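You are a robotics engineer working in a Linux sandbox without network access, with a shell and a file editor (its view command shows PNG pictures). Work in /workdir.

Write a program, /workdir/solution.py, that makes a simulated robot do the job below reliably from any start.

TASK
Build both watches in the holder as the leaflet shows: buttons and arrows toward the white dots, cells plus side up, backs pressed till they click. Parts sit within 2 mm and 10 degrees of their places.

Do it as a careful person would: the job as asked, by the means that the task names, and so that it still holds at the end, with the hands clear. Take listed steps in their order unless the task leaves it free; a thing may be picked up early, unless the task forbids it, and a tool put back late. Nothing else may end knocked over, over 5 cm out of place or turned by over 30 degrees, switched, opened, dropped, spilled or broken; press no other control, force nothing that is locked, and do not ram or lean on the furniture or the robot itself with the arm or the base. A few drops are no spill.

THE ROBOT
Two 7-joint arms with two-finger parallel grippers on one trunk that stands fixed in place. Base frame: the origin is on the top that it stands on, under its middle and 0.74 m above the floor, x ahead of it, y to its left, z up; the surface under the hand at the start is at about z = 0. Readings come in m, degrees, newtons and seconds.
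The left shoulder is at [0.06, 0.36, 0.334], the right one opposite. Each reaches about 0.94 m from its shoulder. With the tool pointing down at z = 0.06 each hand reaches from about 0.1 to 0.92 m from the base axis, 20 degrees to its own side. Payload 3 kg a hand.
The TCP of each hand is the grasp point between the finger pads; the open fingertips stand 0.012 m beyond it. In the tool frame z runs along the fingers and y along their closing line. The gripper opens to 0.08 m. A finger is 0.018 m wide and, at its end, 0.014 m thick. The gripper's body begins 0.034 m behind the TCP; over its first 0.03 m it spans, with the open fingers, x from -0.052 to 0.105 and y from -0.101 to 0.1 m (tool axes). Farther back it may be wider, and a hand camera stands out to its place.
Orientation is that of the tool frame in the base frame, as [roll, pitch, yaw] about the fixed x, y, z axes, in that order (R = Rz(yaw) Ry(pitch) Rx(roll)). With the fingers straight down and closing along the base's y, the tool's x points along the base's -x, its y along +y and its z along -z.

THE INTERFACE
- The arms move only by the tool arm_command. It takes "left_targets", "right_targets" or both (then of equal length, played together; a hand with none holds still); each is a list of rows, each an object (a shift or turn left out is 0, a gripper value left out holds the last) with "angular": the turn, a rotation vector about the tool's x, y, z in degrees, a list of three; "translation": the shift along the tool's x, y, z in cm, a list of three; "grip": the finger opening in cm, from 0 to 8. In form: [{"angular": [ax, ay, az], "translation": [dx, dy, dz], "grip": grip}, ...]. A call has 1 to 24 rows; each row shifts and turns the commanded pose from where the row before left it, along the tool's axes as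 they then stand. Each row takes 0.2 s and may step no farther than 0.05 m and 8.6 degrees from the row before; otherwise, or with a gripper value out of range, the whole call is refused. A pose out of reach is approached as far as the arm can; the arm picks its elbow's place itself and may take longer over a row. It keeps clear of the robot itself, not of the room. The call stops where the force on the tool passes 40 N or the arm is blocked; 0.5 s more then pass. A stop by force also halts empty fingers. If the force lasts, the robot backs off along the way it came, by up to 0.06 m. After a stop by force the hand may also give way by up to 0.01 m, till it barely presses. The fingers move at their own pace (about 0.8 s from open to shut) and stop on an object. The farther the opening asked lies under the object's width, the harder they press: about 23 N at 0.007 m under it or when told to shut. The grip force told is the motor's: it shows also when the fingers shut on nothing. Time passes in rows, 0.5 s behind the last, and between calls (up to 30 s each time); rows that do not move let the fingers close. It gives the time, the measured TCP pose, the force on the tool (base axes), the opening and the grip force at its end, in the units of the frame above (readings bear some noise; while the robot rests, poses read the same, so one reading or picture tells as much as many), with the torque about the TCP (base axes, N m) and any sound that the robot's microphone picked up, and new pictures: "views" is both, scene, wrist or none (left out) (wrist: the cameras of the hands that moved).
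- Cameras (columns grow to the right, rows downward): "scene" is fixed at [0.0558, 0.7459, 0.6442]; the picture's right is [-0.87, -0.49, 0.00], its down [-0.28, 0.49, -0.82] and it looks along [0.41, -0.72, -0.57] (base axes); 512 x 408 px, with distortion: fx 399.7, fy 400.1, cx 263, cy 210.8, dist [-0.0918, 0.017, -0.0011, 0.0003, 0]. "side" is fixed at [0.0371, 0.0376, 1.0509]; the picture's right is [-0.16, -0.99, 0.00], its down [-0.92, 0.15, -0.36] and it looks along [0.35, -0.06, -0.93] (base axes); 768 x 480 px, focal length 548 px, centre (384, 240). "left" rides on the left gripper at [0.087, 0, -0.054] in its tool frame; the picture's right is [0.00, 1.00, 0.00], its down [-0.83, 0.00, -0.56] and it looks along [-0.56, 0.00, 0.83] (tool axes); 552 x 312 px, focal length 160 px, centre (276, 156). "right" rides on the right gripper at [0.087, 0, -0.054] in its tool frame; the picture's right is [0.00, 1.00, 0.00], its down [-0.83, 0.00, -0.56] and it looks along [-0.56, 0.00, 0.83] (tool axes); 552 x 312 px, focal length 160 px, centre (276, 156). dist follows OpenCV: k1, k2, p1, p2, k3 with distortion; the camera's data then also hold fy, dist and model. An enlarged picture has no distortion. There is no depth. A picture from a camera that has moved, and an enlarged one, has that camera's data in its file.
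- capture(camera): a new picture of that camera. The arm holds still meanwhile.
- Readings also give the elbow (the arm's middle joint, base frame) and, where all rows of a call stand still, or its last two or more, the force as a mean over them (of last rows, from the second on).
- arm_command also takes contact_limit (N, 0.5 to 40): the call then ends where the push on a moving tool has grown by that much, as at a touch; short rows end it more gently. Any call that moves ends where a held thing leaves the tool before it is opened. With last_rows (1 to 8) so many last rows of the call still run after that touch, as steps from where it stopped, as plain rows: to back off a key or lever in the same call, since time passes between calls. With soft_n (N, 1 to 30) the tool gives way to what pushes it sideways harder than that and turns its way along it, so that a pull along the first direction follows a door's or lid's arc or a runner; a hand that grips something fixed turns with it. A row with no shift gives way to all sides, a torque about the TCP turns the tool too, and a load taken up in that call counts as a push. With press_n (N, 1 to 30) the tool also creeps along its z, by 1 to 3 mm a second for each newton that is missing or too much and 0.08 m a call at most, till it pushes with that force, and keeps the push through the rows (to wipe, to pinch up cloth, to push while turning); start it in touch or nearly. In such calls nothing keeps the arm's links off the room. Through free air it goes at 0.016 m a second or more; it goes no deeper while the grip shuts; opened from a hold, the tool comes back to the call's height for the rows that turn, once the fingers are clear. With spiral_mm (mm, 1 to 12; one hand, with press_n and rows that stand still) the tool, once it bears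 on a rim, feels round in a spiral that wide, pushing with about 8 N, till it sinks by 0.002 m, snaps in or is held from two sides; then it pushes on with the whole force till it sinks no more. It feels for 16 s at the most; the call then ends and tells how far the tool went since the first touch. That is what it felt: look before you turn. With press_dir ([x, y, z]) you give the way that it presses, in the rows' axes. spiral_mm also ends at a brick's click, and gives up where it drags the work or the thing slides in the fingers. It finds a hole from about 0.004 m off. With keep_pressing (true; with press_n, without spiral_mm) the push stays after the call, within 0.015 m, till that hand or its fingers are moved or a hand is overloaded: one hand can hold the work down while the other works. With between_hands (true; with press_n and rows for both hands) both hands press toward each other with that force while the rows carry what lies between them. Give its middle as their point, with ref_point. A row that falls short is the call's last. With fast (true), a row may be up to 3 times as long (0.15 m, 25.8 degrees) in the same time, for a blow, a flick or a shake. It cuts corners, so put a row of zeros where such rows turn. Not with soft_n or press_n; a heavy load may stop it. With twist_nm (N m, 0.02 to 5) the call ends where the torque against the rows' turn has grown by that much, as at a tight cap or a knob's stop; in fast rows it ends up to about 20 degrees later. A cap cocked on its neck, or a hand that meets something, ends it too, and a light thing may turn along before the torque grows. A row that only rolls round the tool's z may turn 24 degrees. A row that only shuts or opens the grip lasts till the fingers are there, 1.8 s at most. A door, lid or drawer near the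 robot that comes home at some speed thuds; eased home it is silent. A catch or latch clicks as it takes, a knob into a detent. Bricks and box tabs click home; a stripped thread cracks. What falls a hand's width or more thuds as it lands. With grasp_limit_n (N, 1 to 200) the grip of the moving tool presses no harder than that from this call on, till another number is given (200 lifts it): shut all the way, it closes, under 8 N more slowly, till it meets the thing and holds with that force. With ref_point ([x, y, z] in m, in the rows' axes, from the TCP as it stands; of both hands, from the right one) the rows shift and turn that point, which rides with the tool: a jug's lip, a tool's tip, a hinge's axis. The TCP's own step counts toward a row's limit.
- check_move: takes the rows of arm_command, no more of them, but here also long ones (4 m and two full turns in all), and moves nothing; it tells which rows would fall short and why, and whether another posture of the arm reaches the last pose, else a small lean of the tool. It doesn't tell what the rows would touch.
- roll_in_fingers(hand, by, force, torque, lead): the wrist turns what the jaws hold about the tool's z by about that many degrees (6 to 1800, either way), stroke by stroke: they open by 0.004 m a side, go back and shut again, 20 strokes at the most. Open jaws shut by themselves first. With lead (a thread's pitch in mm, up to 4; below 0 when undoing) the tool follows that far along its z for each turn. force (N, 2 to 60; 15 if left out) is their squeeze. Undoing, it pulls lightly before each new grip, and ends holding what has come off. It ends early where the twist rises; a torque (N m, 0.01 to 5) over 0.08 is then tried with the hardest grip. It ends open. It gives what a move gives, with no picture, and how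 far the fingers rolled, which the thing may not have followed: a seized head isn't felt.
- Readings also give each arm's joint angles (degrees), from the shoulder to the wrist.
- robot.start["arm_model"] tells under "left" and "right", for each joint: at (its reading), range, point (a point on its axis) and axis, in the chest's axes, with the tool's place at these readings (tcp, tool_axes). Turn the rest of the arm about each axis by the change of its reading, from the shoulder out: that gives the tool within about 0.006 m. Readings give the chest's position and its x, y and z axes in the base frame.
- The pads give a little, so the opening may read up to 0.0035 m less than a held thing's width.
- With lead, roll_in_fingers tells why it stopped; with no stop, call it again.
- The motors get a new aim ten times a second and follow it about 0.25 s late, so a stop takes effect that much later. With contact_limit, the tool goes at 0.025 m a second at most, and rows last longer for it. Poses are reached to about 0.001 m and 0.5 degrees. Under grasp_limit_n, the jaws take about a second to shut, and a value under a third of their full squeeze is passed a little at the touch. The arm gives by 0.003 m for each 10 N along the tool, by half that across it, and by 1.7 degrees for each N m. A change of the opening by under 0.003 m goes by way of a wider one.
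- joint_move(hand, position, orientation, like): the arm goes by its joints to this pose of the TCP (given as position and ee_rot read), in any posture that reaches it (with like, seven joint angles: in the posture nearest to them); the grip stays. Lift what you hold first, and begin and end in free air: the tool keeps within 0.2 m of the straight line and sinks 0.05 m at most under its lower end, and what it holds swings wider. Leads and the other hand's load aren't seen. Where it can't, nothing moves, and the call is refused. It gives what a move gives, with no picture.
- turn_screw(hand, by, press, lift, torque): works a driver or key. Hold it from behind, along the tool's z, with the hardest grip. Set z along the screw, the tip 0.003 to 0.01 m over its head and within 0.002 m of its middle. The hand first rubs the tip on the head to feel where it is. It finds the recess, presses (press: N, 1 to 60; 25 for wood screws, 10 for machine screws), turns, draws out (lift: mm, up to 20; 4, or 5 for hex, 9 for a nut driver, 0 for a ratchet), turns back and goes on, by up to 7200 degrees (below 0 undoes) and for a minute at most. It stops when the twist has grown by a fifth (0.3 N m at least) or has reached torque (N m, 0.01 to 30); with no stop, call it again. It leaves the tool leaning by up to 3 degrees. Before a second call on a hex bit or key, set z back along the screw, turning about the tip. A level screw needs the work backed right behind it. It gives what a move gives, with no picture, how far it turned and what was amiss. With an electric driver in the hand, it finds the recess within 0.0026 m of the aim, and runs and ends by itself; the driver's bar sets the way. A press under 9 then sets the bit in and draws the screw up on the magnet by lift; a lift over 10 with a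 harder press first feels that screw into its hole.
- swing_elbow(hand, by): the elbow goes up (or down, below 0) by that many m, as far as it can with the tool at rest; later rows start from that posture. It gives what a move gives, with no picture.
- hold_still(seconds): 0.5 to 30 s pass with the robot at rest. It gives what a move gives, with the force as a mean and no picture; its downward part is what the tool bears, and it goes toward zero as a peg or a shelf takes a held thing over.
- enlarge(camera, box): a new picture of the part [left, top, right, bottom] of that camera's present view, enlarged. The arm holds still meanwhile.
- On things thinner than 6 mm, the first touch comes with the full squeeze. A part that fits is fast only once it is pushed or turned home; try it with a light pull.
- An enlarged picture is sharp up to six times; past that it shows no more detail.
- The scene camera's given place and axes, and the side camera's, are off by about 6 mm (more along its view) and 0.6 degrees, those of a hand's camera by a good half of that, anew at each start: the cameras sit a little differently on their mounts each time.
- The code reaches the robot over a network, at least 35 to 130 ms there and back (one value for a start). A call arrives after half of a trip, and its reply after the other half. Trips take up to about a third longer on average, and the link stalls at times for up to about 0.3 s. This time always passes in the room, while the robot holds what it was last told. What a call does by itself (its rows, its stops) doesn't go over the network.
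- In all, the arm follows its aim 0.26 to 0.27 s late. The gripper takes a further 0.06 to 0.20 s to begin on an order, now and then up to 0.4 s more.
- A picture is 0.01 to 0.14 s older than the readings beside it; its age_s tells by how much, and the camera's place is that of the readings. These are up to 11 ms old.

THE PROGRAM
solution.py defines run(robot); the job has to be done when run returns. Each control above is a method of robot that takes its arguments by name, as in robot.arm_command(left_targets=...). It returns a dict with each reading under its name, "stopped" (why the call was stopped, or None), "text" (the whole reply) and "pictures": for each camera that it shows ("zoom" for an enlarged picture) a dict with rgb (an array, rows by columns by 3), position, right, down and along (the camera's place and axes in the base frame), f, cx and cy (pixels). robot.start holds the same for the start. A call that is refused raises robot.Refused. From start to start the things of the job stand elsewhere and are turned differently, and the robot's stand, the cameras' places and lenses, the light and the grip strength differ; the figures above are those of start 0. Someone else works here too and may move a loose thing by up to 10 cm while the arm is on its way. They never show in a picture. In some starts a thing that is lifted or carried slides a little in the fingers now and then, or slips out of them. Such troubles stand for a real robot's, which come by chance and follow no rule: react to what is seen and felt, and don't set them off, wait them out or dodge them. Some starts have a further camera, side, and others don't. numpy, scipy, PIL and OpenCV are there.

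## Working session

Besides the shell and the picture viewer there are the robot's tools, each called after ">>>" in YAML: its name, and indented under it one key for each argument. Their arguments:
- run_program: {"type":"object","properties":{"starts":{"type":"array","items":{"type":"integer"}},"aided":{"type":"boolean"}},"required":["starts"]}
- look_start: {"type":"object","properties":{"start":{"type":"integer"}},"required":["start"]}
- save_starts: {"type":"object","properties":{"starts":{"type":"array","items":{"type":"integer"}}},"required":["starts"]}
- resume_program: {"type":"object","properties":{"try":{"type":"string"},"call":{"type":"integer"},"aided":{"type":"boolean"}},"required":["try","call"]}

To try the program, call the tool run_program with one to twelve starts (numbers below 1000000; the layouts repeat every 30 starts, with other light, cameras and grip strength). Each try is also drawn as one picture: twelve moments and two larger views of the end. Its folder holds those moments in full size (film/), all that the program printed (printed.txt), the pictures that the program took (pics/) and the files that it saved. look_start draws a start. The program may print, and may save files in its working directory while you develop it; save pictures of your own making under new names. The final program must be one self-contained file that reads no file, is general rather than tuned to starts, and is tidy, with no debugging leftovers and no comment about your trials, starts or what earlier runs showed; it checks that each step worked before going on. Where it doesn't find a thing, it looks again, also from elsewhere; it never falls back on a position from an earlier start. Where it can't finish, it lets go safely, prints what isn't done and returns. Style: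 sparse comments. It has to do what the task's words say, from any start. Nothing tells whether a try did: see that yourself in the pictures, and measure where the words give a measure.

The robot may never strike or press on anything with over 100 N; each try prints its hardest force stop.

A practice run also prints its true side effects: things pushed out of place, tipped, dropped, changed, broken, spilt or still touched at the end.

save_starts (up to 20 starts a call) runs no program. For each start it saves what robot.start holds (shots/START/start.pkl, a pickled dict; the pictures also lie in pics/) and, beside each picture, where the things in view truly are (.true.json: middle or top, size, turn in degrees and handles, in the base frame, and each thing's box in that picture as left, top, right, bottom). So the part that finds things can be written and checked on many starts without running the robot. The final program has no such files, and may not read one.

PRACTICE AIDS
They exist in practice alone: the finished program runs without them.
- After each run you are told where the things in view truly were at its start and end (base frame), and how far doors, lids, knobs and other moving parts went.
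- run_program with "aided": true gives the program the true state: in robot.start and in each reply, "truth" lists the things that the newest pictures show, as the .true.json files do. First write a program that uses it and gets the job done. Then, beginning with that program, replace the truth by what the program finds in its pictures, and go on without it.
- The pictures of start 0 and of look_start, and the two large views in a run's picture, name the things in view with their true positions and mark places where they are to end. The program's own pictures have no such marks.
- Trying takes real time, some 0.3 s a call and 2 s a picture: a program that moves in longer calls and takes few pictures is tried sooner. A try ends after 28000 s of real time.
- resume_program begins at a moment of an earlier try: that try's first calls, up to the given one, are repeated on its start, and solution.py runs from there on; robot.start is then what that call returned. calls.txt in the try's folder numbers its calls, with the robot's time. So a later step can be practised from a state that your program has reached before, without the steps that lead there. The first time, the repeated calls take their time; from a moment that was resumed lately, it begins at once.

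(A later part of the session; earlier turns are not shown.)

```bash
cd /workdir; cat dev/src/a_vision.py
```

```text
"""Builds two watches in the twin holder, guided by the hand cameras."""
from contextlib import suppress
from functools import partial

import cv2
import numpy as np
from scipy.ndimage import distance_transform_edt, gaussian_filter, gaussian_filter1d, maximum_filter, uniform_filter1d
from scipy.spatial.transform import Rotation

MM = 0.001
DEG = np.pi / 180
UP = np.array([0.0, 0.0, 1.0])
GOOD = 0.78  # share of a model's edges that a sound fit meets
WRONG_FACE = -0.35
ROUND, KEY, FINE = 0, 1, 2  # kinds of edge: the same at any turn, showing the turn, seen only from near


# ---------------------------------------------------------------- poses

class Pose:
    def __init__(self, p=(0, 0, 0), R=None):
        self.p = np.array(p, float)
        self.R = np.eye(3) if R is None else np.array(R, float)

    def __matmul__(self, other):
        return Pose(self(other.p), self.R @ other.R)

    def __call__(self, points):
        return np.asarray(points) @ self.R.T + self.p

    def inv(self):
        return Pose(-self.R.T @ self.p, self.R.T)

    def shifted(self, by):
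        return Pose(self.p + by, self.R)

    def nudged(self, x):
        return Pose(self.p + x[:3], turn(x[3:]) @ self.R)

    def spun(self, angle):
        return Pose(self.p, self.R @ turn(UP * angle))

    @property
    def yaw(self):
        return np.arctan2(self.R[1, 0], self.R[0, 0])

    @property
    def tilt(self):
        return np.arccos(min(1.0, abs(self.R[2, 2])))


def turn(vector):
    return Rotation.from_rotvec(vector).as_matrix()


def rotvec(R):
    return Rotation.from_matrix(R).as_rotvec()


def level(p, yaw=0.0):
    return Pose(p, turn(UP * yaw))


def wrap(angle):
    return (angle + np.pi) % (2 * np.pi) - np.pi


def norm(v):
    return np.linalg.norm(v, axis=-1)


def unit(v):
    return v / (norm(v)[..., None] + 1e-12)


def heading(angle):
    return np.stack([np.cos(angle), np.sin(angle), 0 * angle], -1)


# ---------------------------------------------------------------- part models (mm, z up from the foot)

def circle(r, z, x=0.0, y=0.0, tag=0):
    a = np.linspace(0, 2 * np.pi, max(12, int(4 * r)), endpoint=False)
    return edge_rows(r * heading(a) + [x, y, z], heading(a + np.pi / 2), 0, tag)


def line(a, b, radius=0.0, tag=0):
    """A straight edge; with a radius, a rounded one that shows as an outline."""
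    a, b = np.array(a, float), np.array(b, float)
    n = max(2, int(norm(b - a) / 1.2))
    points = a + (np.arange(n)[:, None] + 0.5) / n * (b - a)
    return np.vstack([edge_rows(points, unit(b - a) + 0 * points, r, tag) for r in {radius, -radius}])


def polygon(corners, z, tag=0):
    return np.vstack([line((*a, z), (*b, z), tag=tag) for a, b in zip(corners, corners[1:] + corners[:1])])


def edge_rows(points, tangents, radius, tag):
    return np.c_[points * MM, tangents, np.full(len(points), radius * MM), np.full(len(points), tag)]


def in_profile(P, heights, outer, inner=None):
    r, z = np.hypot(P[..., 0], P[..., 1]), P[..., 2]
    inside = (z > heights[0] + 0.08) & (z < heights[-1] - 0.08) & (r < np.interp(z, heights, outer) - 0.08)
    return inside if inner is None else inside & (r > np.interp(z, heights, inner) + 0.08)


def in_box(P, middle, half, rounding=0.1):
    return norm(np.maximum(abs(P - middle) - half, 0)) < rounding - 0.03


def brightness(shot, pose, points):
    return np.log(shot.sample(shot.project(pose(points * MM))).mean(-1) + 10)


def plus_merit(shot, pose):
    """A cell has a dark cross on its upper face, which from afar may be lost."""
    g = np.arange(-5, 5.1, 0.25)
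    middles = np.stack(np.meshgrid(g, g, [5]), -1).reshape(-1, 1, 1, 3)
    light = brightness(shot, pose, middles + 1.6 * heading((np.arange(0, 90, 10)[:, None] + 45 * np.arange(8)) * DEG))
    if (light[..., 1::2].min(-1) - light[..., ::2].max(-1)).max() > 0.33:
        return 0.15
    return WRONG_FACE * (norm(pose.p - shot.camera.p) < 0.3)


def window_merit(shot, pose):
    """A back has a dark disc in its middle."""
    inner, outer = (brightness(shot, pose, r * heading(np.arange(24) * np.pi / 12) + 5.3 * UP) for r in (5.5, 8.5))
    return WRONG_FACE * (np.median(outer - inner) < 0.35)


def plain_merit(shot, pose, radius, height):
    g = np.arange(-radius, radius, 0.25)
    points = np.stack(np.meshgrid(g, g, [height]), -1)[:, :, 0]
    light = brightness(shot, pose, points)
    detail = abs(gaussian_filter(light, 2) - gaussian_filter(light, 6))
    return WRONG_FACE * (np.percentile(detail[norm(points[..., :2]) < radius], 98) > 0.14)


class Model:
    """A thing's edges, its solid, marks that tell front from rear, and a rating of its upper face."""

    def __init__(self, name, edges, solid, radius=0.0, height=0.0, marks=(), raised=0.0, face=lambda shot, pose: 0):
        self.name, self.rows, self.solid = name, np.vstack(edges), lambda P: solid(P / MM - UP * raised)
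        self.rows[:, 2] += raised * MM
        self.keyed, self.marks, self.face = KEY in self.rows[:, 7], np.array(marks), face
        self.radius, self.height, self.opening = radius * MM, height * MM, (2 * radius + 10) * MM
        self.kind, self.sides = self, [self]

    def add_underside(self, *circles):
        """Describes the thing lying upside down, by the radius and height of its edges from the foot up."""
        radii, heights = np.transpose(circles)
        plain = partial(plain_merit, radius=0.8 * radii.min(), height=heights[-1])
        under = Model(self.name, [circle(*edge) for edge in circles], partial(in_profile, heights=heights, outer=radii),
                      self.radius / MM, self.height / MM, face=plain)
        under.kind, under.sides = self, self.sides
        self.sides.append(under)

    @property
    def upright(self):
        return self.kind is self

    def outline(self, pose, margin):
        rim = (self.radius + margin) * heading(np.arange(16) * np.pi / 8)
        return pose(np.r_[rim, rim + UP * self.height])


def shell_model():
    a = np.linspace(0, 2 * np.pi, 12, endpoint=False)
    button_face = edge_rows(np.c_[25.6 + 0 * a, 2 * np.cos(a), 9 + 2 * np.sin(a)], np.c_[0 * a, -np.sin(a), np.cos(a)], 0, 1)
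    edges = [circle(23, 14), circle(20.17, 14), button_face, line((22.8, 0, 9), (25.3, 0, 9), 2.6, 1),
             line((16.5, -7.5, 4.5), (16.5, 7.5, 4.5), tag=1)]
    for side in (-1, 1):
        edges.append(line((-9.7, 26 * side, 6.5), (9.7, 26 * side, 6.5), 0.8, 1))
        for x in (-12, -11, 11, 12):
            edges += [line((x, 21 * side, z), (x, 27.2 * side, z), 1, 1) for z in (4.5, 8.5)]
            edges.append(line((x, 27.2 * side, 4.5), (x, 27.2 * side, 8.5), 1, 1))

    def solid(P):
        return (in_profile(P, [0, 2, 2.01, 8, 14], [23] * 5, [-1, -1, 19, 19, 20.17])
                | in_box(abs(P), (11.5, 23.6, 6.5), (0.5, 3.6, 2), 0.95) & (P[..., 2] > 0))
    marks = [(18.3, a, 4.6, 40) for a in (-6, 0, 6)] + [(r, 0, 11.7, 20) for r in (23.8, 24.5, 25.2)] + [(25.7, 0, 10, 20)]
    return Model('shell', edges, solid, 23, 14, marks, -0.5)


def board_model():
    outline = [tuple(p[:2]) for p in 18.5 * heading(np.linspace(29.5, 330.5, 19) * DEG)]
    edges = [circle(6.04, 4), circle(2.5, 4), polygon([(12.7, 0), (7.5, 3.55), (7.5, -3.55)], 4, 1)]
    for x0, x1, y0, y1 in ((4, 8, 7.5, 11.5), (-11, -6, 7, 11), (-11, -7, -11, -6), (2, 8, -11, -8)):
        for d in (-0.08, 0.27):
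            corners = [(x0 + d, y0 + d), (x1 - d, y0 + d), (x1 - d, y1 - d), (x0 + d, y1 - d)]
            edges.append(polygon(corners, 4, 1))
    edges.append(polygon(outline, 3.85))
    return Model('board', edges, lambda P: in_profile(P, [0, 3.9], [18.1, 18.1]) & (P[..., 0] < 16), 18.5, 4, (), 0.45)


def pad_model():
    edges = [circle(21, 0), circle(3.05, 0, 32, tag=1)]
    for x in (-18.4, 18.4):
        for y in (-20.6, 20.6):
            edges += [circle(r, z, x, y, 1) for r, z in ((4.05, 0), (4.05, 4.6), (2, 8))]
            edges.append(line((x, y, 0.5), (x, y, 4), 4.05, 1))

    def solid(P):
        return in_profile(P - np.sign(P) * [18.4, 20.6, 0], [0, 4.6, 8], [4.05, 4.05, 2])
    return Model('pad', edges, solid, 33, 8, [(32, 0, 0, 15)])


SHELL, BOARD, PAD = shell_model(), board_model(), pad_model()
RING = Model('ring', [circle(r, z) for r in (18.5, 12.65) for z in (0.8, 4.2)] + [circle(r, 5, tag=FINE) for r in (17.7, 13.45)],
             lambda P: in_profile(P, [0, 0.8, 4.2, 5], [17.7, 18.5, 18.5, 17.7], [13.45, 12.65, 12.65, 13.45]), 18.5, 5)
CELL = Model('cell', [circle(11.9, 4.85), circle(12.25, 4.45), circle(12.27, 0.7)],
             lambda P: in_profile(P, [0, 0.7, 4.45, 4.85], [11.6, 12.27, 12.27, 11.9]), 12.25, 5, face=plus_merit)
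BACK = Model('back', [circle(22, 4), circle(22, 1.3), circle(7, 5.3)],
             lambda P: in_profile(P, [1.3, 4, 5.2], [22, 22, 7]), 22, 6, face=window_merit)
SHELL.add_underside((23, 0.7), (23, 12.5), (21.7, 13.95), (17.8, 14))
BOARD.add_underside((18.35, 0.3), (18.35, 3), (17.4, 4))
CELL.add_underside((12.25, 0.5), (12.25, 4.3), (11.6, 5))
BACK.add_underside((22, 1.9), (22, 4.65), (18.6, 4.7), (17.8, 6))


# ---------------------------------------------------------------- pictures

class Shot:
    """A picture with its camera's pose (x right, y down, z along the view) and what may hide things in it."""

    def __init__(self, picture, camera, screens=()):
        self.rgb = picture['rgb'].astype(np.float32)
        self.f, self.centre = picture['f'], np.array([picture['cx'], picture['cy']]) - 0.5
        self.camera, self.screens, self.maps = camera, list(screens), {}
        self.size = np.array(self.rgb.shape[1::-1])

    def project(self, P):
        d = (P - self.camera.p) @ self.camera.R
        return self.centre + self.f * d[..., :2] / np.maximum(d[..., 2:], 1e-3)

    def shows(self, uv, margin=3):
        return ((uv > margin) & (uv < self.size - 1 - margin)).all(-1)

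    def sample(self, uv):
        uv = np.float32(uv)
        flat = uv.reshape(len(uv), -1, 2)
        found = cv2.remap(self.rgb, flat, None, cv2.INTER_LINEAR, borderMode=cv2.BORDER_REPLICATE)
        return found.reshape(*uv.shape[:-1], 3)

    def scale(self, P):
        return self.f / ((P - self.camera.p) @ self.camera.R[:, 2])

    def clear(self, P, screens=()):
        """Which points have a free line of sight."""
        reach = np.r_[0, 0.2, 0.4, 0.7, np.arange(1, 8, 0.5), np.arange(8, 90, 1.5)] * MM
        rays = P[:, None] + reach[:, None] * unit(self.camera.p - P)[:, None]
        free = self.shows(self.project(P))
        for solid, pose in [*screens, *self.screens]:
            free &= ~solid(pose.inv()(rays)).any(1)
        return free

    def edges(self, model, pose, tag=None):
        """The model's visible edge points in its own frame, and their normals in the picture."""
        tags = [tag] if tag is not None else [ROUND, KEY] + [FINE] * bool(self.scale(pose.p) * MM > 3.2)
        rows = model.rows[np.isin(model.rows[:, 7], tags)]
        points, tangents = rows[:, :3], rows[:, 3:6]
        points = points + rows[:, 6:7] * unit(np.cross(tangents, pose.inv()(self.camera.p) - points))
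        seen = self.clear(pose(points), [(model.solid, pose)])
        points = points[seen]
        along = unit(self.project(pose(points + 0.1 * MM * tangents[seen])) - self.project(pose(points)))
        return points, along[:, ::-1] * [1, -1]

    def match(self, uv, normals, width):
        """For each point, the offset along its normal to the likeliest edge, and that edge's contrast."""
        s = np.arange(-2 * width - 4, 2 * width + 4.1) / 2
        line_ = uv[:, None] + s[:, None] * normals[:, None]
        aside = normals[:, None, ::-1] * [1, -1]
        profile = sum(self.sample(line_ + k * aside) for k in (-2, -1, 0, 1, 2)) / 5
        g = 2 * norm(gaussian_filter1d(profile, 1.4, axis=1, order=1))
        mid = g[:, 1:-1]
        peak = (mid >= g[:, :-2]) & (mid > g[:, 2:]) & (abs(s[1:-1]) <= width)
        merit = peak * np.sqrt(np.minimum(mid, 30)) * np.exp(-(s[1:-1] / width) ** 2)
        k, i = merit.argmax(1) + 1, np.arange(len(uv))
        a, b, c = g[i, k - 1], g[i, k], g[i, k + 1]
        return s[k] + np.clip((a - c) / (a - 2 * b + c - 1e-9), -1, 1) / 4, b * (merit.max(1) > 0)

    def edge_maps(self, blur):
        """How edge-like each pixel is, for each of twelve directions of the normal."""
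        blur = 1.2 ** round(np.log(max(blur, 1)) / np.log(1.2))
        if blur in self.maps:
            return self.maps[blur]
        smooth = cv2.GaussianBlur(self.rgb, (0, 0), blur)
        gy, gx = np.gradient(smooth, axis=(0, 1))
        xx, xy, yy = (gx * gx).sum(2), (gx * gy).sum(2), (gy * gy).sum(2)
        g = np.array([np.sqrt(np.maximum(c * c * xx + 2 * c * s * xy + s * s * yy, 0))
                      for c, s, _ in np.float32(heading(np.arange(12) * np.pi / 12))]) * blur
        strength = g.max(0)
        crest = strength / (cv2.dilate(strength, np.ones((2 * round(2 * blur) + 1,) * 2)) + 0.1)
        g = g / (g + 4)
        self.maps[blur] = (g - np.roll(g, 6, 0)) * crest
        return self.maps[blur]


def edge_score(shot, maps, P, normals):
    uv = np.rint(shot.project(P)).astype(int)
    inside = shot.shows(uv, 0)
    uv = np.clip(uv, 0, shot.size - 1)
    k = np.rint(np.arctan2(normals[..., 1], normals[..., 0]) * 12 / np.pi).astype(int) % 12
    return (maps[k, uv[..., 1], uv[..., 0]] * inside).mean(-1)


def slide(shot, model, pose, span, depth, tag=None, steps=(MM, 0.3 * MM)):
    """The shift, within span on the level and depth along the line of sight, that best lays edges on edges."""
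    sight = pose.p - shot.camera.p
    for reach, step in zip((span, 1.2 * MM), steps):
        points, normals = shot.edges(model, pose, tag)
        if len(points) < 10:
            return pose, 0.0
        maps = shot.edge_maps(0.6 * step * shot.scale(pose.p))
        g = np.arange(-reach, reach + step / 2, step)
        shifts = np.stack(np.meshgrid(g, g, [0]), -1).reshape(-1, 1, 3)
        n = round(depth * model.radius / norm(sight) / step * 1.5)
        depths = np.arange(-n, n + 1)[:, None] / max(n, 1) * depth * unit(sight)
        every = slice(None, None, len(points) // 120 + 1)
        score = edge_score(shot, maps, pose(points[every]) + (shifts + depths)[:, :, None], normals[every])
        i, k = np.unravel_index(score.argmax(), score.shape)
        pose = pose.shifted(shifts[i, 0])
    return pose.shifted(depths[k]), score.max() * np.sqrt(len(points))


def mark_merit(shot, model, pose):
    """How much the marks (radius, angle, height, angle to plain ground) stand out from what is beside them."""
    r, angle, z, gap = model.marks.T
    here, *beside = (pose(MM * (r[:, None] * heading((angle + k * gap) * DEG) + z[:, None] * UP)) for k in (0, 1, -1))
    colour, *others = (np.log(shot.sample(shot.project(P)) + 10) for P in (here, *beside))
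    return (norm(colour - others).min(0) - 0.4) @ shot.clear(here, [(model.solid, pose)])


def spin(shot, model, pose):
    """The turn about the thing's own axis that best explains the picture."""
    maps = shot.edge_maps(0.3 * MM * shot.scale(pose.p))

    def merit(turned):
        points, normals = shot.edges(model, turned, 1)
        return (edge_score(shot, maps, turned(points), normals) - 0.07) * len(points) if len(points) else 0
    return max((pose.spun(angle) for angle in np.arange(0, 360, 3) * DEG), key=merit)


def fit(shot, model, pose, slack, widths=(0.6, 0.4, 0.25, 0.25), tag=None):
    """Refines a pose on the edges, given its spread in place and angle. Also gives the share of edges met."""
    start, x, slack = pose, np.zeros(6), np.repeat(slack, 3)
    for width in widths:
        points, normals = shot.edges(model, pose, tag)
        if len(points) < 20:
            return start, 0.0
        uv = shot.project(pose(points))
        offset, contrast = shot.match(uv, normals, max(2, round(width * MM * shot.scale(pose.p))))

        def misses(x):
            return ((shot.project(start.nudged(x * slack)(points)) - uv) * normals).sum(1) - offset
        for _ in range(4):
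            miss = misses(x)
            J = np.stack([(misses(x + 1e-3 * e) - miss) / 1e-3 for e in np.eye(6)], 1)
            w = np.minimum(contrast / 8, 1) / (1 + (miss / (2.5 * width)) ** 2) / 4
            x = x - np.linalg.solve(J.T @ (w[:, None] * J) + np.eye(6), J.T @ (w * miss) + x)
        pose = start.nudged(x * slack)
    return pose, float(np.mean((abs(misses(x)) < 1.2) & (contrast > 2)))


def locate(shot, model, guess, span, depth=0.0, turning=False, slack=(2 * MM, 2 * DEG)):
    """Like fit, but from a guess that is off by up to span and depth and, if turning, by any turn."""
    turning = turning and model.keyed
    pose = slide(shot, model, guess, span, depth, 0 if turning else None)[0]
    if turning:
        pose = spin(shot, model, fit(shot, model, pose, (slack[0], slack[1] / 4), tag=0)[0])
        pose = fit(shot, model, pose, slack, (1.0, 0.6))[0]
        if len(model.marks):
            both = [fit(shot, model, turned, slack) for turned in (pose, pose.spun(np.pi))]
            return max(both, key=lambda found: mark_merit(shot, model, found[0]) + 60 * found[1])
    pose, share = fit(shot, model, pose, slack)
    edge_on = unit(shot.camera.p - pose.p) @ pose.R[:, 2] < 0.25
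    return pose, 0.0 if edge_on else share + model.face(shot, pose)


def leanings(pose, step, most):
    g = np.arange(-(most // step), most // step + 1) * step
    return [pose.nudged(np.array([0, 0, 0, a, b, 0]) * DEG) for a in g for b in g if np.hypot(a, b) <= most]


def hunt(shot, model, guess, span, depth, slack=(2 * MM, 3 * DEG)):
    """Like locate, for a thing that is turned any way and may lie askew."""
    def merit(found):
        return (found[1] - 0.5 - 0.3 * min(found[0].tilt, 10 * DEG)) * np.sqrt(len(shot.edges(model, found[0])[0]))
    best = locate(shot, model, guess, span, depth, True, slack)
    if best[1] > GOOD:
        return best
    slack = (slack[0], 8 * DEG)
    rough = [slide(shot, model, pose, span, depth, 0, [1.5 * MM]) for pose in leanings(level(guess.p), 9, 40)]
    for pose, _ in sorted(rough, key=lambda found: -found[1])[:4]:
        pose = fit(shot, model, pose, (5 * MM, 8 * DEG), (1.5, 1.0, 0.6), 0)[0]
        best = max(best, locate(shot, model, pose, MM, 8 * MM, True, slack), key=merit)
    best = max(best, *(locate(shot, model, pose, 2 * MM, 8 * MM, False, slack) for pose in leanings(best[0], 3, 5)), key=merit)
    return max(locate(shot, model, best[0], MM, MM, True, slack), best, key=merit)


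def follow(shot, model, pose, span, depth):
    """Finds a thing again near its last pose, also if it has since been turned or tipped."""
    found = [locate(shot, model, pose, *within, slack=(2 * MM, 3 * DEG)) for within in ((span, depth), (0.6 * MM, 0.6 * MM))]
    if max(share for _, share in found) < GOOD:
        found.append(hunt(shot, model, pose, span, depth))
    return max(found, key=lambda result: result[1])


def identify(models, search):
    """The pose, share and model that a search fits best; a clear fit ends it."""
    found = []
    for model in dict.fromkeys(models):
        found.append((*search(model), model))
        if found[-1][1] > 0.85:
            break
    return max(found, key=lambda result: result[1])
```

```bash
cd /workdir; cat dev/src/b_hands.py dev/src/c_table.py
```

```text
# ---------------------------------------------------------------- hands

TIP = 12 * MM  # fingertips beyond the TCP
OPEN = 0.08
ASKEW = 5 * DEG
SQUEEZE = 8  # newtons; more can shoot a thin disc out of the fingers
MEETING = np.array([0.36, 0, 0.3])
STILL = {'translation': [0, 0, 0]}
CAMERA = Pose((0.086, 0, -0.053), turn((0, -34.23 * DEG, 0)) @ turn(UP * 90 * DEG))


class Trouble(Exception):
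    """A step did not work out."""


def down(p, yaw, lean=0.0):
    """The tool pointing down; at yaw 0 its camera is on the robot's side and looks ahead."""
    return Pose(p, turn(UP * yaw) @ turn((0, lean + np.pi, 0)))


def finger_solid(width):
    def solid(P):
        x, y, z = np.moveaxis(P / MM, -1, 0)
        y = abs(y) - width / MM / 2
        return (abs(x + 0.6) < 10) & (z < 13) & (y > np.where(z > -7, -0.7, 7)) & (y < 16 - 0.45 * np.minimum(z + 4, 0))
    return solid


def finger_seams(width):
    """Where the dark pads meet the bright fingers."""
    front, top = width / MM / 2 + 9.87, width / MM / 2 + 8.48
    ends = [((8.1, front, -4.3), (8.1, front, 9.3)), ((6.4, top, -5.3), (-7.6, top, -5.3))]
    edges = [line(*np.multiply(pair, (1, side, 1))) for pair in ends for side in (-1, 1)]
    return Model('fingers', edges, lambda P: np.zeros(P.shape[:-1], bool))


class Hand:
    def __init__(self, robot, name):
        self.robot, self.name, self.side = robot, name, 1 if name == 'left' else -1
        self.shoulder, self.rest = np.array([0.06, 0.36 * self.side, 0]), (0.355, 0.566 * self.side, 0.33)
        self.berth = MEETING + (0, 0.25 * self.side, 0)
        self.lens, self.mount = robot.start['pictures'][name], CAMERA
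        self.load, self.lost, self.lean, self.clicks, self.parked = None, False, 0.0, 0, False
        self.read(robot.start)
        self.aim, self.posture = self.pose, self.joints

    def read(self, reply):
        turned = Rotation.from_euler('xyz', reply[f'{self.name}_ee_rot'], degrees=True)
        self.pose = Pose(reply[f'{self.name}_position'], turned.as_matrix())
        self.width, self.joints = reply[f'{self.name}_width'], np.array(reply[f'{self.name}_joint angles']) * DEG
        self.force, self.stopped = np.array(reply[f'{self.name}_force']), reply.get('stopped')
        self.lost |= 'left the tool' in str(self.stopped)
        self.clicks += any(word in str(reply.get('heard')) for word in ('snap', 'click'))

    def bearing(self, p):
        return np.arctan2(p[..., 1] - self.shoulder[1], p[..., 0] - self.shoulder[0])

    @property
    def yaw(self):
        """The yaw as in down(), with whole turns counted the way the last joint is wound."""
        wound = self.bearing(self.pose.p) + self.side * self.joints[6]
        return wound + wrap(np.arctan2(-self.pose.R[0, 1], self.pose.R[1, 1]) - wound)

    def holds(self):
        return self.load is not None and self.width > self.load.model.radius and not self.lost

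    def holds_well(self):
        return self.load.share > 0.6 and (self.pose @ self.load.pose).tilt < ASKEW

    def rows(self, poses, step, swing=8 * DEG):
        rows, at = [], self.aim
        for pose in poses:
            shift, angle = pose.p - at.p, rotvec(at.R.T @ pose.R)
            n = int(max(norm(shift) / step, norm(angle) / swing)) + 1
            rows += [{'translation': (shift @ at.R @ turn(angle * i / n) * 100 / n).tolist(),
                      'angular': (angle / n / DEG).tolist()} for i in range(n)]
            at = pose
        return rows

    def can_reach(self, poses):
        return 'fall short' not in self.robot.check_move(**{f'{self.name}_targets': self.rows(poses, 9, np.pi)})['text']

    def command(self, rows, **options):
        self.read(self.robot.arm_command(**{f'{self.name}_targets': rows}, **options))
        return not self.stopped

    def move(self, *poses, step=0.04, grip=None, **options):
        """Goes through the poses and comes to rest; tells whether it got to the last."""
        rows = self.rows(poses, step) + [STILL] * 2
        if grip is not None:
            rows[0] = {**rows[0], 'grip': grip * 100}
        done = all(self.command(rows[i:i + 24], **options) for i in range(0, len(rows), 24))
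        miss = poses[-1].p - self.pose.p
        done = done and norm(miss) < 12 * MM and norm(rotvec(self.pose.R.T @ poses[-1].R)) < 4 * DEG
        self.aim = poses[-1].shifted(-miss * (0.8 if norm(miss) > 1.5 * MM else 0.4)) if done else self.pose
        self.parked = False
        return done

    def go(self, *poses, **options):
        if not self.move(*poses, **options):
            raise Trouble(f'the {self.name} hand did not get through: {self.stopped or "out of reach"}')

    def lower(self, goal, across, along):
        """Creeps down onto a pose and retries till the reading agrees; tells whether the way was free."""
        for attempt in range(4):
            if attempt and not self.move(goal.shifted(3 * MM * UP)):
                return False
            if not self.move(goal, step=2 * MM, contact_limit=3):
                return False
            miss = goal.p - self.pose.p
            if norm(miss[:2]) < across and abs(miss[2]) < along:
                break
        return True

    def rise(self, height, **options):
        return self.move(Pose([*self.pose.p[:2], max(height, self.pose.p[2])], self.aim.R), **options)

    def sideways(self, back, roll):
        """The tool level and pointing at the other hand, this far back from where the two meet."""
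        return Pose(MEETING + (0, back * self.side, 0), turn((-self.side * np.pi / 2, 0, 0)) @ down(MEETING, self.side * roll).R)

    def contorted(self):
        return abs(self.joints[2]) > 75 * DEG

    def straighten(self):
        """Brings the elbow back into its usual posture, with the tool where it is."""
        angles = Rotation.from_matrix(self.pose.R).as_euler('xyz', degrees=True)
        with suppress(self.robot.Refused):
            self.read(self.robot.joint_move(hand=self.name, position=self.pose.p.tolist(), orientation=angles.tolist(),
                                            like=(self.posture / DEG).tolist()))
            self.aim = self.pose

    def grip(self, width):
        return self.command([{'grip': width * 100}] * (2 if width else 5), grasp_limit_n=SQUEEZE)

    def snap(self, points):
        """An enlarged picture that shows these points."""
        wide = Shot(self.lens, self.pose @ self.mount)
        uv = wide.project(points)
        half = wide.size * np.clip((np.ptp(uv, axis=0) / wide.size).max(), 1 / 6, 1) / 2
        middle = np.clip((uv.max(0) + uv.min(0)) / 2, half, wide.size - half)
        return self.enlarge(np.rint(np.r_[middle - half, middle + half]).astype(int).tolist())

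    def enlarge(self, box):
        picture = self.robot.enlarge(camera=self.name, box=box)['pictures']['zoom']
        axes = Rotation.from_matrix(np.c_[picture['right'], picture['down'], picture['along']]).as_matrix()
        self.pose = Pose(self.pose.p, axes @ CAMERA.R.T)
        return Shot(picture, self.pose @ self.mount, [(finger_solid(self.width), self.pose)])

    def calibrate(self):
        """Finds how the camera sits on the hand from the open fingers in its picture."""
        seams = finger_seams(self.width)
        points = seams.rows[:, :3]
        shot = self.snap(self.pose(np.r_[points * 1.2, points]))
        shot.screens, shot.rgb = [], 60 * np.log(shot.rgb + 10)
        g = np.arange(-10, 10.1, 0.8) * MM
        shifts = np.stack(np.meshgrid(g, g, g), -1).reshape(-1, 1, 3)
        outward = np.sign(points) * [0, 0.8 * MM, 0]
        inner, outer = (shot.sample(shot.project(self.pose(points + k * outward + shifts))).mean(-1) for k in (-1, 1))
        guess = self.pose @ Pose(shifts[np.minimum(outer - inner, 40).mean(1).argmax(), 0])
        seen, share = fit(shot, seams, guess, (2 * MM, 0.4 * DEG), (1.0, 0.6, 0.4, 0.4))
        if share > 0.7:
            self.mount = seen.inv() @ shot.camera
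        return share > 0.7


# ---------------------------------------------------------------- the table from above

MAP_CORNER, MAP_SIZE = np.array([-0.05, -0.75, 0.015]), (750, 1500)  # one pixel a millimetre, rows along x
TILES = [[u, v, u + 220, v + 124] for u in (58, 274) for v in (0, 120)]
PAD_HEIGHT, RAIL_HEIGHT = 18 * MM, 12 * MM
SEAT = {SHELL: 0.0, BOARD: 2 * MM, RING: 6 * MM, CELL: 6 * MM, BACK: 13.7 * MM}  # a part's foot above the pad
LEAFLET_WIDTH, LEAFLET_HEIGHT, LEAFLET_SLOPE = 0.42, 0.27, 0.5


class Thing:
    def __init__(self, model, colour, pose, share=1.0):
        self.model, self.colour, self.pose, self.share = model, colour, pose, share

    @property
    def lies_right(self):
        return self.model.upright and self.pose.tilt < ASKEW


def map_point(i, j):
    return MAP_CORNER + MM * np.stack([i, j, 0 * i], -1)


def map_index(P):
    return tuple(np.moveaxis(np.clip(np.rint((P - MAP_CORNER)[..., :2] / MM), 0, np.array(MAP_SIZE) - 1).astype(int), -1, 0))


def classify(tone, r, radius):
    """The models that a round patch suggests, and its colour."""
    def mean(values, inner, outer):
        return values[(r >= inner) & (r < outer)].mean()
    light, red, blue = tone.mean(2), tone[..., 0] - tone[..., 1], tone[..., 2] - tone[..., 1]
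    if radius > 20:
        models = [BACK] * bool(mean(light, 8, 12) > max(-0.35, mean(light, 0, 6) + 0.15))
        for colour, tinted in (('orange', red > 0.3), ('teal', (red < -0.3) & (blue > -0.2))):
            if mean(tinted, 17, 26) > 0.2:
                return [PAD] if mean(tinted, 0, 14) > 0.8 else [SHELL, *models], colour
        return models, None
    if radius < 15:
        return [CELL] * bool(mean(light, 0, 10) > max(-0.2, mean(light, 14, 17) + 0.1)), None
    if mean((red < -0.25) & (blue < -0.2), 8, 17) > 0.3:
        return [BOARD, RING], None
    return [RING] * bool(mean(light, 14, 17) > max(0, mean(light, 0, 11) + 0.1)), None


class TopView:
    """Pictures from one place, laid flat on the table. Tone is log colour, relative to the table's."""

    def __init__(self, shots):
        self.eye = shots[0].camera.p
        tone, source = np.zeros((*MAP_SIZE, 3), np.float32), np.zeros(MAP_SIZE, np.uint8)
        for number, shot in enumerate(shots, 1):
            lens = np.array([[shot.f, 0, shot.centre[0]], [0, shot.f, shot.centre[1]], [0, 0, 1]])
            warp = lens @ shot.camera.R.T @ np.c_[(0, MM, 0), (MM, 0, 0), MAP_CORNER - self.eye]
            flat = cv2.warpPerspective(np.log(shot.rgb + 6), warp, MAP_SIZE[::-1], borderValue=(-1e4,) * 3,
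                                       flags=cv2.INTER_LINEAR | cv2.WARP_INVERSE_MAP)
            inside = flat[..., 0] > 0
            tone[inside], source[inside] = flat[inside], number
        tone[source > 0] -= np.median(tone[source > 0], axis=0)
        self.tone, self.seen = cv2.GaussianBlur(tone, (0, 0), 1), cv2.erode(source, np.ones((9, 9))) > 0
        seams = cv2.morphologyEx(source, cv2.MORPH_GRADIENT, np.ones((3, 3))) > 0
        gx, gy = np.gradient(self.tone, axis=(0, 1))
        square = ((gx + 1j * gy) ** 2).mean(2) * self.seen * ~seams
        self.contrast = np.sqrt(abs(square))
        self.grain = square / (self.contrast * (self.contrast + 0.03) + 1e-9)

    def rounds(self):
        """Yields the place, radius, likely models and colour of every round thing, the larger first."""
        k = np.arange(-30, 31)
        offset = k[:, None] + 1j * k
        for radius in (21.5, 18.5, 12.3):
            band = np.exp(-((abs(offset) - radius) / 1.2) ** 2)
            kernel = band / band.sum() * np.exp(2j * np.angle(offset))
            score = cv2.filter2D(self.grain.real, -1, kernel.real) + cv2.filter2D(self.grain.imag, -1, kernel.imag)
            peaks = np.argwhere(((score > 0.35) & (score == maximum_filter(score, 25)))[30:-30, 30:-30]) + 30
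            for i, j in sorted(peaks, key=lambda peak: -score[tuple(peak)]):
                yield map_point(i, j), radius * MM, *classify(self.tone[i - 30:i + 31, j - 30:j + 31], abs(offset), radius)

    def guess(self, model, p):
        top, foot = {PAD: (PAD_HEIGHT, PAD_HEIGHT), SHELL: (0.022, 0.008)}.get(model.kind, (0.016, RAIL_HEIGHT))
        return level([*(self.eye + (p - self.eye) * (top - self.eye[2]) / (p - self.eye)[2])[:2], foot])

    def steps(self):
        """Where the table gives way to something brighter beyond."""
        light = self.tone.mean(2)
        near, far = np.roll(light, 3, 0), np.roll(light, -3, 0)
        return np.clip(np.minimum((far - near) / 0.25, (near + 0.6) / 0.2), 0, 1) * self.seen


class Table:
    """What several top views tell together: the leaflet's foot, with x pointing behind it, and the clutter."""

    def __init__(self, views):
        i, j = np.indices(MAP_SIZE)
        ranges = np.array([norm(map_point(i, j) - view.eye) + 9 * ~view.seen for view in views])
        contrast, light = (np.choose(ranges.argmin(0), maps) for maps in zip(*[(v.contrast, v.tone.mean(2)) for v in views]))
        self.busy = (contrast > 0.035) | (ranges.min(0) > 9)
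        self.bare = ~self.busy & (abs(light) < 0.45)
        steps, best = np.max([view.steps() for view in views], axis=0), 0.3
        self.leaflet = level((max(map_point(*np.nonzero(view.seen))[:, 0].max() for view in views), 0, 0))
        for yaw in np.arange(-25, 25, 0.5) * DEG:
            frame = level((0.36, 0, 0), yaw) @ Pose((0, -0.6, 0))
            warp = np.c_[frame.R[1::-1, 1::-1], (frame.p - MAP_CORNER)[1::-1] / MM]
            strip = cv2.warpAffine(steps, warp, (1200, 280), flags=cv2.INTER_LINEAR | cv2.WARP_INVERSE_MAP)
            score = uniform_filter1d(strip, round(LEAFLET_WIDTH / MM), axis=1, mode='constant')
            if score.max() > best:
                best, (i, j) = score.max(), np.unravel_index(score.argmax(), score.shape)
                self.leaflet = frame @ Pose((i * MM, j * MM, 0))

    def printed(self, p):
        """Whether a thing seen at this point can only be a picture on the leaflet."""
        x, y, _ = self.leaflet.inv()(p)
        return x > 0 and abs(y) < LEAFLET_WIDTH / 2


def pad_beneath(shot, part, colour):
    """The holder's pad under a shell or back, if its pegs show around it."""
    sight = part.pose.p - shot.camera.p
    raised = part.pose.shifted(sight / sight[2] * (PAD_HEIGHT + SEAT[part.model] - part.pose.p[2]))
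    pad = level((*raised.p[:2], PAD_HEIGHT), raised.yaw)
    shot.screens += [(SHELL.solid, pad), (part.model.solid, raised)]
    pad, share = locate(shot, PAD, pad, MM, turning=True, slack=(MM, DEG))
    if share < 0.55 or part.pose.tilt > 6 * DEG:
        return []
    part.pose = raised
    return [Thing(PAD, colour, pad, share)]


def scan(hand, things, wanted, dropped, any_side):
    """Looks over the table from where the hand is, and adds each thing that a closer picture bears out."""
    def new(model, p):
        return all(norm((p - other.pose.p)[:2]) > (10 * MM if model.kind is dropped or other.model is PAD else other.model.radius)
                   for other in things)

    def search(model):
        method = hunt if model.kind is dropped else partial(locate, turning=True)
        return method(shot, model, view.guess(model, p), 6 * MM, 22 * MM, slack=(6 * MM, 2 * DEG))
    view = TopView([hand.enlarge(box) for box in TILES])
    for p, radius, models, colour in view.rounds():
        if dropped and any_side and abs(radius - dropped.radius) < 2 * MM and (colour or dropped is not SHELL):
            models = models + dropped.sides
        models = [model for model in models if wanted(p) and new(model, p)]
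        if models:
            shot = hand.snap(models[0].outline(view.guess(models[0], p), 10 * MM))
            pose, share, model = identify(models, search)
            if share > 0.62 and new(model, pose.p):
                part = Thing(model, colour if model.kind in (PAD, SHELL) else None, pose, share)
                things += [part] + (pad_beneath(shot, part, colour) if model in (SHELL, BACK) else [])
    return view
```

```bash
cd /workdir; cat dev/src/d_plan.py; cat dev/shim.py dev/build.py dev/exp/r1.py dev/ed.py
```

```text
# ---------------------------------------------------------------- planning
# A stance is a row of x, y, z, yaw and lean of the tool pointing down.

CRUISE = 0.075
YAWS = np.arange(-300, 301, 5) * DEG
LEANS = np.array([0, 4, -4, 8, -8, 16, -16, 24, -24, 30, -27]) * DEG
BODY = np.array([(x, y, -0.034) for x in np.linspace(-0.052, 0.105, 5) for y in np.linspace(-0.101, 0.101, 5)])
BULK = np.array([(0, 0, -0.07, 0.052), (0, 0.075, -0.07, 0.026), (0, -0.075, -0.07, 0.026), (0.075, 0, -0.07, 0.03)])  # balls
LOW_CORNERS = np.array([(0.105, 0, -0.042), (-0.052, 0, -0.034)])
BRACKET = np.array([0.075, 0.027])  # half the size of what stands between the arms
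TOO_COSTLY = 12

# Height of the fingertips above a part's foot in the grip.
TIPS = {SHELL: 10.3 * MM, BOARD: 0.3 * MM, RING: 0.7 * MM, CELL: 0.7 * MM, BACK: 1.0 * MM}


def stances(p, yaw, lean):
    return np.stack(np.broadcast_arrays(*p, yaw, lean), -1)


def above(p, yaw, lean):
    return stances((*p[:2], max(p[2], CRUISE)), yaw, lean)


def stance_pose(stance):
    return down(stance[:3], *stance[3:])


def grasp_pose(model, pose, yaw=0.0, lean=0.0):
    """The tool's pose for a grip. A flat part that slopes against the fingertips is taken near their low corner."""
    tips = down(pose(UP * TIPS[model.kind]), yaw, lean)
    slope = 0 if model.kind is SHELL else tips.R[:, 0] @ pose.R[:, 2]
    return tips @ Pose((np.interp(slope, (-0.25, -0.05, 0.05, 0.25), (-5.5, 0, 0, 5.5)) * MM, 0, -TIP))


def margin(hand, leaflet, stance):
    """How far each stance is from the nearest limit: reach, the last joint's range, leaflet, table, the robot itself."""
    p, yaw, lean = stance[:, :3], stance[:, 3], stance[:, 4]
    R = Rotation.from_euler('yz', np.c_[lean + np.pi, yaw]).as_matrix()
    body, balls, corners = (p[:, None] + points[:, :3] @ R.transpose(0, 2, 1) for points in (BODY, BULK, LOW_CORNERS))
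    own, other = hand.shoulder[:2], hand.shoulder[:2] * [1, -1]
    outward = (p - 0.21 * R[:, :, 2])[:, :2] - own
    reach, twist = norm(outward), hand.side * (yaw - hand.bearing(p)) / DEG
    x, y, z = np.moveaxis(leaflet.inv()(body), -1, 0)
    page = np.max([z * LEAFLET_SLOPE - x, abs(y) - LEAFLET_WIDTH / 2 - 0.025, z - LEAFLET_HEIGHT], axis=0)
    bases = np.minimum(norm(balls[..., :2] - own), norm(balls[..., :2] - other)) - BULK[:, 3] - 0.11
    wrist = norm(own + outward - 0.088 * unit(outward) - other) - 0.176
    bracket = norm(np.maximum(abs(balls[..., :2]) - BRACKET, 0)) - BULK[:, 3] + 0.005
    return np.min([reach - 0.278, 0.8 - reach, (twist + 195) * MM, (105 - twist) * MM, wrist,
                   page.min(1), bases.min(1), bracket.min(1), corners[..., 2].min(1) - 0.013], axis=0)


def route(hand, leaflet, goal, shun=()):
    """Poses from the hand's stance to another, with room to turn, and round the points to shun."""
    start = np.r_[hand.pose.p, hand.yaw, hand.lean]
    height = 2 * CRUISE if max(start[2], goal[2]) > 2 * CRUISE else min(goal[2], CRUISE)
    first, last = (np.r_[end[:2], max(end[2], height), end[3:]] for end in (start, goal))
    middle = (first + last) / 2
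    ways = [[first, middle, middle, last]]
    vias = [(x, y) for x in np.arange(0.15, 0.46, 0.05) for y in np.arange(-0.3, 0.31, 0.1)]
    for via in vias + [(p + 0.07 * heading(k * np.pi / 4))[:2] for p in shun for k in range(8)]:
        ways.append([first, np.r_[via, middle[2:]], np.r_[via, middle[2:]], last])
        ways.append([first, np.r_[via, middle[2], first[3:]], np.r_[via, middle[2], last[3:]], last])
    ways = np.array(ways)
    legs = np.diff(ways, axis=1)
    along = ways[:, :-1, None] + legs[:, :, None] * np.linspace(0, 1, 10)[:, None]
    margins = margin(hand, leaflet, along.reshape(-1, 5)).reshape(len(ways), -1)
    shortfall = np.maximum(min(0.01, margins[0, 0], margins[0, -1]) - margins.min(1), 0)
    effort = np.maximum(norm(legs[..., :3]), 0.25 * abs(legs[..., 3])).sum(1) + norm(legs[..., :3]).sum(1)
    for p in shun:
        effort += 20 * np.maximum(0.055 - norm(along[..., :2] - p[:2]), 0).max((1, 2))
    way = [start, *ways[(effort + 200 * shortfall).argmin()], goal]
    return [stance_pose(stance) for a, b in zip(way, way[1:]) if norm(b - a) > 1e-6
            for stance in np.linspace(a, b, int(abs(b[3] - a[3]) / (120 * DEG)) + 2)[1:]] or [stance_pose(goal)]


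def off_key(part, yaws):
    """Degrees between the closing line and the part's button or flat."""
    return np.arcsin(abs(np.cos(yaws - part.pose.yaw))) / DEG


class Planner:
    """Prices the ways of standing over a place; what has failed once costs more."""

    def __init__(self):
        self.table, self.failures = None, []

    def avoid(self, hand, p, yaw, leans=LEANS, price=TOO_COSTLY):
        self.failures.append((hand, p, yaw, np.array(leans), price))

    def stand_cost(self, hand, p, yaws, lean):
        cost = np.exp(np.minimum(-margin(hand, self.table.leaflet, stances(p, yaws, lean)) / (6 * MM), 20))
        cost += 0.1 * abs(yaws - hand.bearing(p) / 2) + 0.08 * abs(lean) / DEG
        for who, where, yaw, leans, price in self.failures:
            if who is hand and norm((where - p)[:2]) < 0.02 and abs(leans - lean).min() < DEG:
                cost += price * (abs(yaws - yaw) < 18 * DEG)
        return cost

    def clutter(self, part, others, spots, yaws):
        """What lies at these spots beside the part, given as complex offsets, when they are turned by each yaw."""
        spots = np.ravel(spots) * np.exp(1j * yaws)[:, None]
        spots = part.pose.p + np.stack([spots.real, spots.imag, 0 * spots.real], -1)
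        tips = part.pose.p[2] + TIPS[part.model.kind]
        cost = np.interp(tips, (6 * MM, 18 * MM), (8, 1)) * self.table.busy[map_index(spots)].mean(1)
        for other in others:
            if other.pose.p[2] + other.model.height > tips:
                local = abs(other.pose.inv()(spots))[..., :2]
                if other.model is PAD:
                    hit = (local < (0.045, 0.039)).all(-1) if tips < PAD_HEIGHT else norm(local - (0.0184, 0.0206)) < 5 * MM
                else:
                    hit = norm(local) < other.model.radius + (5 if other.model.kind is SHELL else 1) * MM
                cost += 2 * hit.any(1) + 10 * hit.mean(1)
        return cost

    def finger_cost(self, part, others, yaws):
        """What the fingers would meet beside the part, and how well they would hold it."""
        x, y = np.meshgrid(np.arange(-10, 11, 2) * MM, part.model.radius + np.arange(6, 22) * MM)
        cost = self.clutter(part, others, [x + 1j * y, x - 1j * y], yaws)
        cost += (heading(yaws + np.pi / 2) @ part.pose.R[:, 2] / (6 * DEG)) ** 2
        if part.model is SHELL:
            cost += 0.5 * np.maximum(34 - off_key(part, yaws), 0)
        if part.model is BOARD:
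            cost += 0.2 * np.clip(40 - off_key(part, yaws), 0, 10)
        return cost

    def way_out(self, part, others, tried):
        """The level direction, unlike those tried, in which the part has the most room."""
        x, y = np.meshgrid(part.model.radius + np.arange(4, 40, 2) * MM, np.linspace(-0.8, 0.8, 11) * part.model.radius)
        cost = self.clutter(part, others, x + 1j * y, YAWS) + sum(20 * (heading(YAWS) @ way > 0.9) for way in tried)
        return heading(YAWS[cost.argmin()])

    def place_cost(self, hand, part, target, grip_yaws, lean):
        """For each yaw of the grip, the cheapest cost and yaw of setting the part at the target."""
        yaws = YAWS + (wrap(target.yaw - part.pose.yaw + grip_yaws[0] - YAWS[0]) if part.model.keyed else 0)
        turns = yaws - grip_yaws[:, None]
        cost = self.stand_cost(hand, grasp_pose(part.model, target).p, yaws, lean) + 0.15 * abs(turns)
        if part.model.keyed:
            cost[abs(wrap(part.pose.yaw + turns - target.yaw)) > DEG] = np.inf
        return cost.min(1), yaws[cost.argmin(1)]

    def grip(self, hands, part, others, target, blocked):
        """The cheapest grip as (cost, hand, yaw, lean); one that can't go straight to the target pays for a regrip."""
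        fingers, options = self.finger_cost(part, others, YAWS), []
        for yaw in blocked:
            fingers += 6 * np.exp(-(np.sin(YAWS - yaw) / (9 * DEG)) ** 2)
        for hand in hands:
            for lean in LEANS:
                cost = fingers + self.stand_cost(hand, grasp_pose(part.model, part.pose).p, YAWS, lean) + 0.15 * hand.parked
                if part.model is SHELL:  # leaning fingers get deepest with a lug under their middle
                    cost += 0.25 * abs(lean) * np.minimum(abs(off_key(part, YAWS) - 62), 15)
                else:
                    cost += 3 * (abs(lean) > 10 * DEG)
                if part.lies_right:
                    cost += np.minimum(self.place_cost(hand, part, target, YAWS, lean)[0], TOO_COSTLY)
                options.append((cost.min(), hand, YAWS[cost.argmin()], lean))
        return min(options, key=lambda option: option[0])

    def stand(self, hands, p, leans=LEANS, closing=np.zeros(3)):
        """The cheapest way to stand at a point, closing along a line if one is given, as (cost, hand, yaw, lean)."""
        options = []
        for hand in hands:
            for lean in leans:
                cost = self.stand_cost(hand, p, YAWS, lean) + (0.5 if hand.parked else 0.2 * abs(YAWS - hand.yaw))
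                cost += 10 * (heading(YAWS) @ closing) ** 2
                options.append((cost.min(), hand, YAWS[cost.argmin()], lean))
        return min(options, key=lambda option: option[0])

    def free_spot(self, hand, hands, things, near):
        """A bare place on the table that this hand reaches, if possible with room for either hand."""
        grid = np.stack(np.meshgrid(np.arange(0.15, 0.5, 0.01), np.arange(-0.4, 0.4, 0.01), [0]), -1).reshape(-1, 3)
        room = distance_transform_edt(self.table.bare)[map_index(grid)] * MM
        for thing in things:
            room = np.minimum(room, norm((grid - thing.pose.p)[:, :2]) - thing.model.radius - 0.02 * (thing.model is PAD))
        free = {one: np.minimum([margin(one, self.table.leaflet, stances((grid + UP * 0.02).T, yaw * DEG, hand.lean))
                                 for yaw in (-60, 0, 60)], 0.015) for one in hands}
        merit = np.minimum(room, 0.055) + 5 * free[hand].max(0) - 0.01 * norm(grid - near)
        return grid[(merit + 0.15 * np.maximum(sum(free.values()).sum(0), -0.1)).argmax()]
# ---- debug shim
import pickle as _pk, sys as _sys, time as _time, traceback as _tb
np.set_printoptions(precision=1, suppress=True, linewidth=200)
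LOG, _TR, _SPY = [], open('trace.txt', 'w'), []
def show(p): return 'None' if p is None else f'{p.p*1000} y{p.yaw/DEG:.1f} t{p.R[:2,2]/DEG}'
def _callers(k=2, n=4):
    f = _sys._getframe(k); names = []
    while f and len(names) < n:
        if f.f_code.co_name not in ('snap', 'go', 'wrapped', 'locate', '<genexpr>', 'command', 'call', '<lambda>', 'identify', 'search', 'approach'): names.append(f.f_code.co_name)
        f = f.f_back
    return names
def note(*a): print(f'{_SPY[0].t:6.1f} c{_SPY[0].n}', *a, file=_TR, flush=True)
_enlarge = Hand.enlarge
def _logged_enlarge(self, box):
    shot = _enlarge(self, box); shot.index = len(LOG)
    LOG.append(dict(hand=self.name, jpg=cv2.imencode('.png', np.uint8(shot.rgb)[..., ::-1])[1], f=shot.f, centre=shot.centre, tool=(self.pose.p, self.pose.R),
                    mount=(self.mount.p, self.mount.R), width=self.width, by=_callers(), t=self.robot.t, call=self.robot.n, truth=self.robot.last.get('truth'), fits=[]))
    return shot
Hand.enlarge = _logged_enlarge
_depth = [0]
def _logged(f):
    def wrapped(shot, model, pose, *a, **k):
        _depth[0] += 1; t0 = _time.process_time()
        try: out, share = f(shot, model, pose, *a, **k)
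        finally: _depth[0] -= 1
        if hasattr(shot, 'index') and not _depth[0]:
            LOG[shot.index]['fits'].append((model.name.upper() + '_U' * (not model.upright), (pose.p, pose.R), (out.p, out.R), share))
            note(f'  #{shot.index}', '<'.join(_callers(2, 2)), model.name + '_u' * (not model.upright), show(out), f'{share:.2f}', 'moved', (out.p - pose.p) * 1000, *['HUNTED'] * (_time.process_time() - t0 > 2.5))
        return out, share
    return wrapped
locate, hunt, follow = map(_logged, (locate, hunt, follow))
_move = Hand.move
def _logged_move(self, *poses, **k):
    ok = _move(self, *poses, **k)
    note('  move', self.name[0], '<'.join(_callers(2, 2)), ok, self.pose.p * 1000, f'y{self.yaw/DEG:.0f} err', (self.pose.p - poses[-1].p) * 1000, 
         f'w{self.width*1000:.1f} F', self.force, *(['q', np.rint(self.joints / DEG).astype(int)] if _callers(2, 1) == ['travel'] else []))
    return ok
Hand.move = _logged_move
def _trace(cls, name, fmt):
    f = getattr(cls, name)
    def wrapped(self, *a, **k):
        r = f(self, *a, **k); note(name.upper(), fmt(self, r, *a)); return r
    setattr(cls, name, wrapped)
_trace(Planner, 'grip', lambda s, r, hands, part, *a: f'{part.model.name}{"_u" * (not part.model.upright)} {part.colour} {show(part.pose)} cost {r[0]:.1f} {r[1].name} yaw {r[2]/DEG:.0f} lean {r[3]/DEG:.0f}')
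_trace(Job, 'inspect', lambda s, r, w, m: f'{w.colour} {m.name} {show(r)} seated {r and seated(m, r)}')
_trace(Job, 'survey', lambda s, r, *a: f'missing {[m.name for m in s.missing()]} leaflet {show(s.planner.table.leaflet)} ' + ' '.join(f'{t.model.name}{np.rint(t.pose.p*1000).astype(int)}' for t in s.loose))
for _n in ('set_aside', 'centre', 'tamp', 'drag', 'turn_over'): _trace(Job, _n, lambda s, r, *a: '')
_trace(Hand, 'straighten', lambda s, r: f'{s.name} {s.pose.p*1000} {s.joints/DEG}')
_trace(Hand, 'calibrate', lambda s, r: f'{s.name} {r} {s.mount.p*1000}')
class _Spy:
    def __init__(self, robot):
        self._r = robot; self.last = {}; self.n = 0; self.start = dict(robot.start); self.t = self.start.get('t', 0); _SPY.append(self)
        if 'left' not in self.start['pictures']:
            self.start['pictures'] = {n: dict(rgb=np.zeros((312, 552, 3)), f=160.5, cx=276., cy=156.) for n in ('left', 'right')}
    def __getattr__(self, k):
        a = getattr(self._r, k)
        if not callable(a) or k == 'Refused': return a
        def call(**kw):
            r = a(**kw); self.last = r; self.n += 1; self.t = r.get('t') or self.t
            if r.get('stopped'): note('STOPPED', r['stopped'])
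            if r.get('heard'): note('HEARD', r['heard'])
            if 'short' in r['text']: note('SHORT', [l for l in r['text'].split('\n') if 'short' in l])
            if 'press_n' in kw: note('PRESS', kw['press_n'], [np.array(r[f'{h}_{q}']) * s for h in ('left', 'right') if h + '_targets' in kw for q, s in (('position', 1000), ('force', 1))])
            return r
        return call
_print = print
def print(*a, **k):
    if 'file' not in k: note('PRINT', *a)
    if 'file' in k or not str(a[0]).startswith('Looking'): _print(*a, **k)
_run = run
def run(robot):
    t0 = _time.time(); spy = _Spy(robot)
    try: _run(spy)
    finally:
        _pk.dump(LOG, open('log.pkl', 'wb'))
        print('mishaps', open('trace.txt').read().count('PRINT Looking'))
        print('sim', spy.t, 'real', round(_time.time() - t0), 'cpu', round(_time.process_time()), 'calls', spy.n, 'pictures', len(LOG))
"""python dev/build.py [final | exp/NAME.py]"""
import sys,glob
arg=sys.argv[1] if len(sys.argv)>1 else ''
src=''.join(open(f).read() for f in sorted(glob.glob('/workdir/dev/src/*.py')))
if arg!='final':
    if arg: src+='\n\n'+open('/workdir/dev/'+arg).read()
    src+='\n\n'+open('/workdir/dev/shim.py').read()
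open('/workdir/solution.py','w').write(src)
compile(src,'solution.py','exec')
print('built',len(src.splitlines()),'lines')
def run(robot):
    job = Job(robot)
    job.watches[1].parts = [SHELL, BOARD, RING]; job.watches[0].parts = [SHELL, BOARD, RING]
    job.hand = job.hands[1]
    job.prepare(); job.survey(CELL)
    try:
        job.step(CELL)
    finally:
        job.withdraw()
    print(job.undone())
def sub(fn, old, new, cnt=1):
    s=open(fn).read(); assert s.count(old)>=1, (fn, old[:70]); open(fn,'w').write(s.replace(old,new,cnt))
def between(fn, a, b, new):
    s=open(fn).read(); i=s.index(a); j=s.index(b,i+1) if b else len(s); open(fn,'w').write(s[:i]+new+s[j:])
A='dev/src/a_vision.py'; B='dev/src/b_hands.py'; C='dev/src/c_table.py'; D='dev/src/d_plan.py'; E='dev/src/e_job.py'
```

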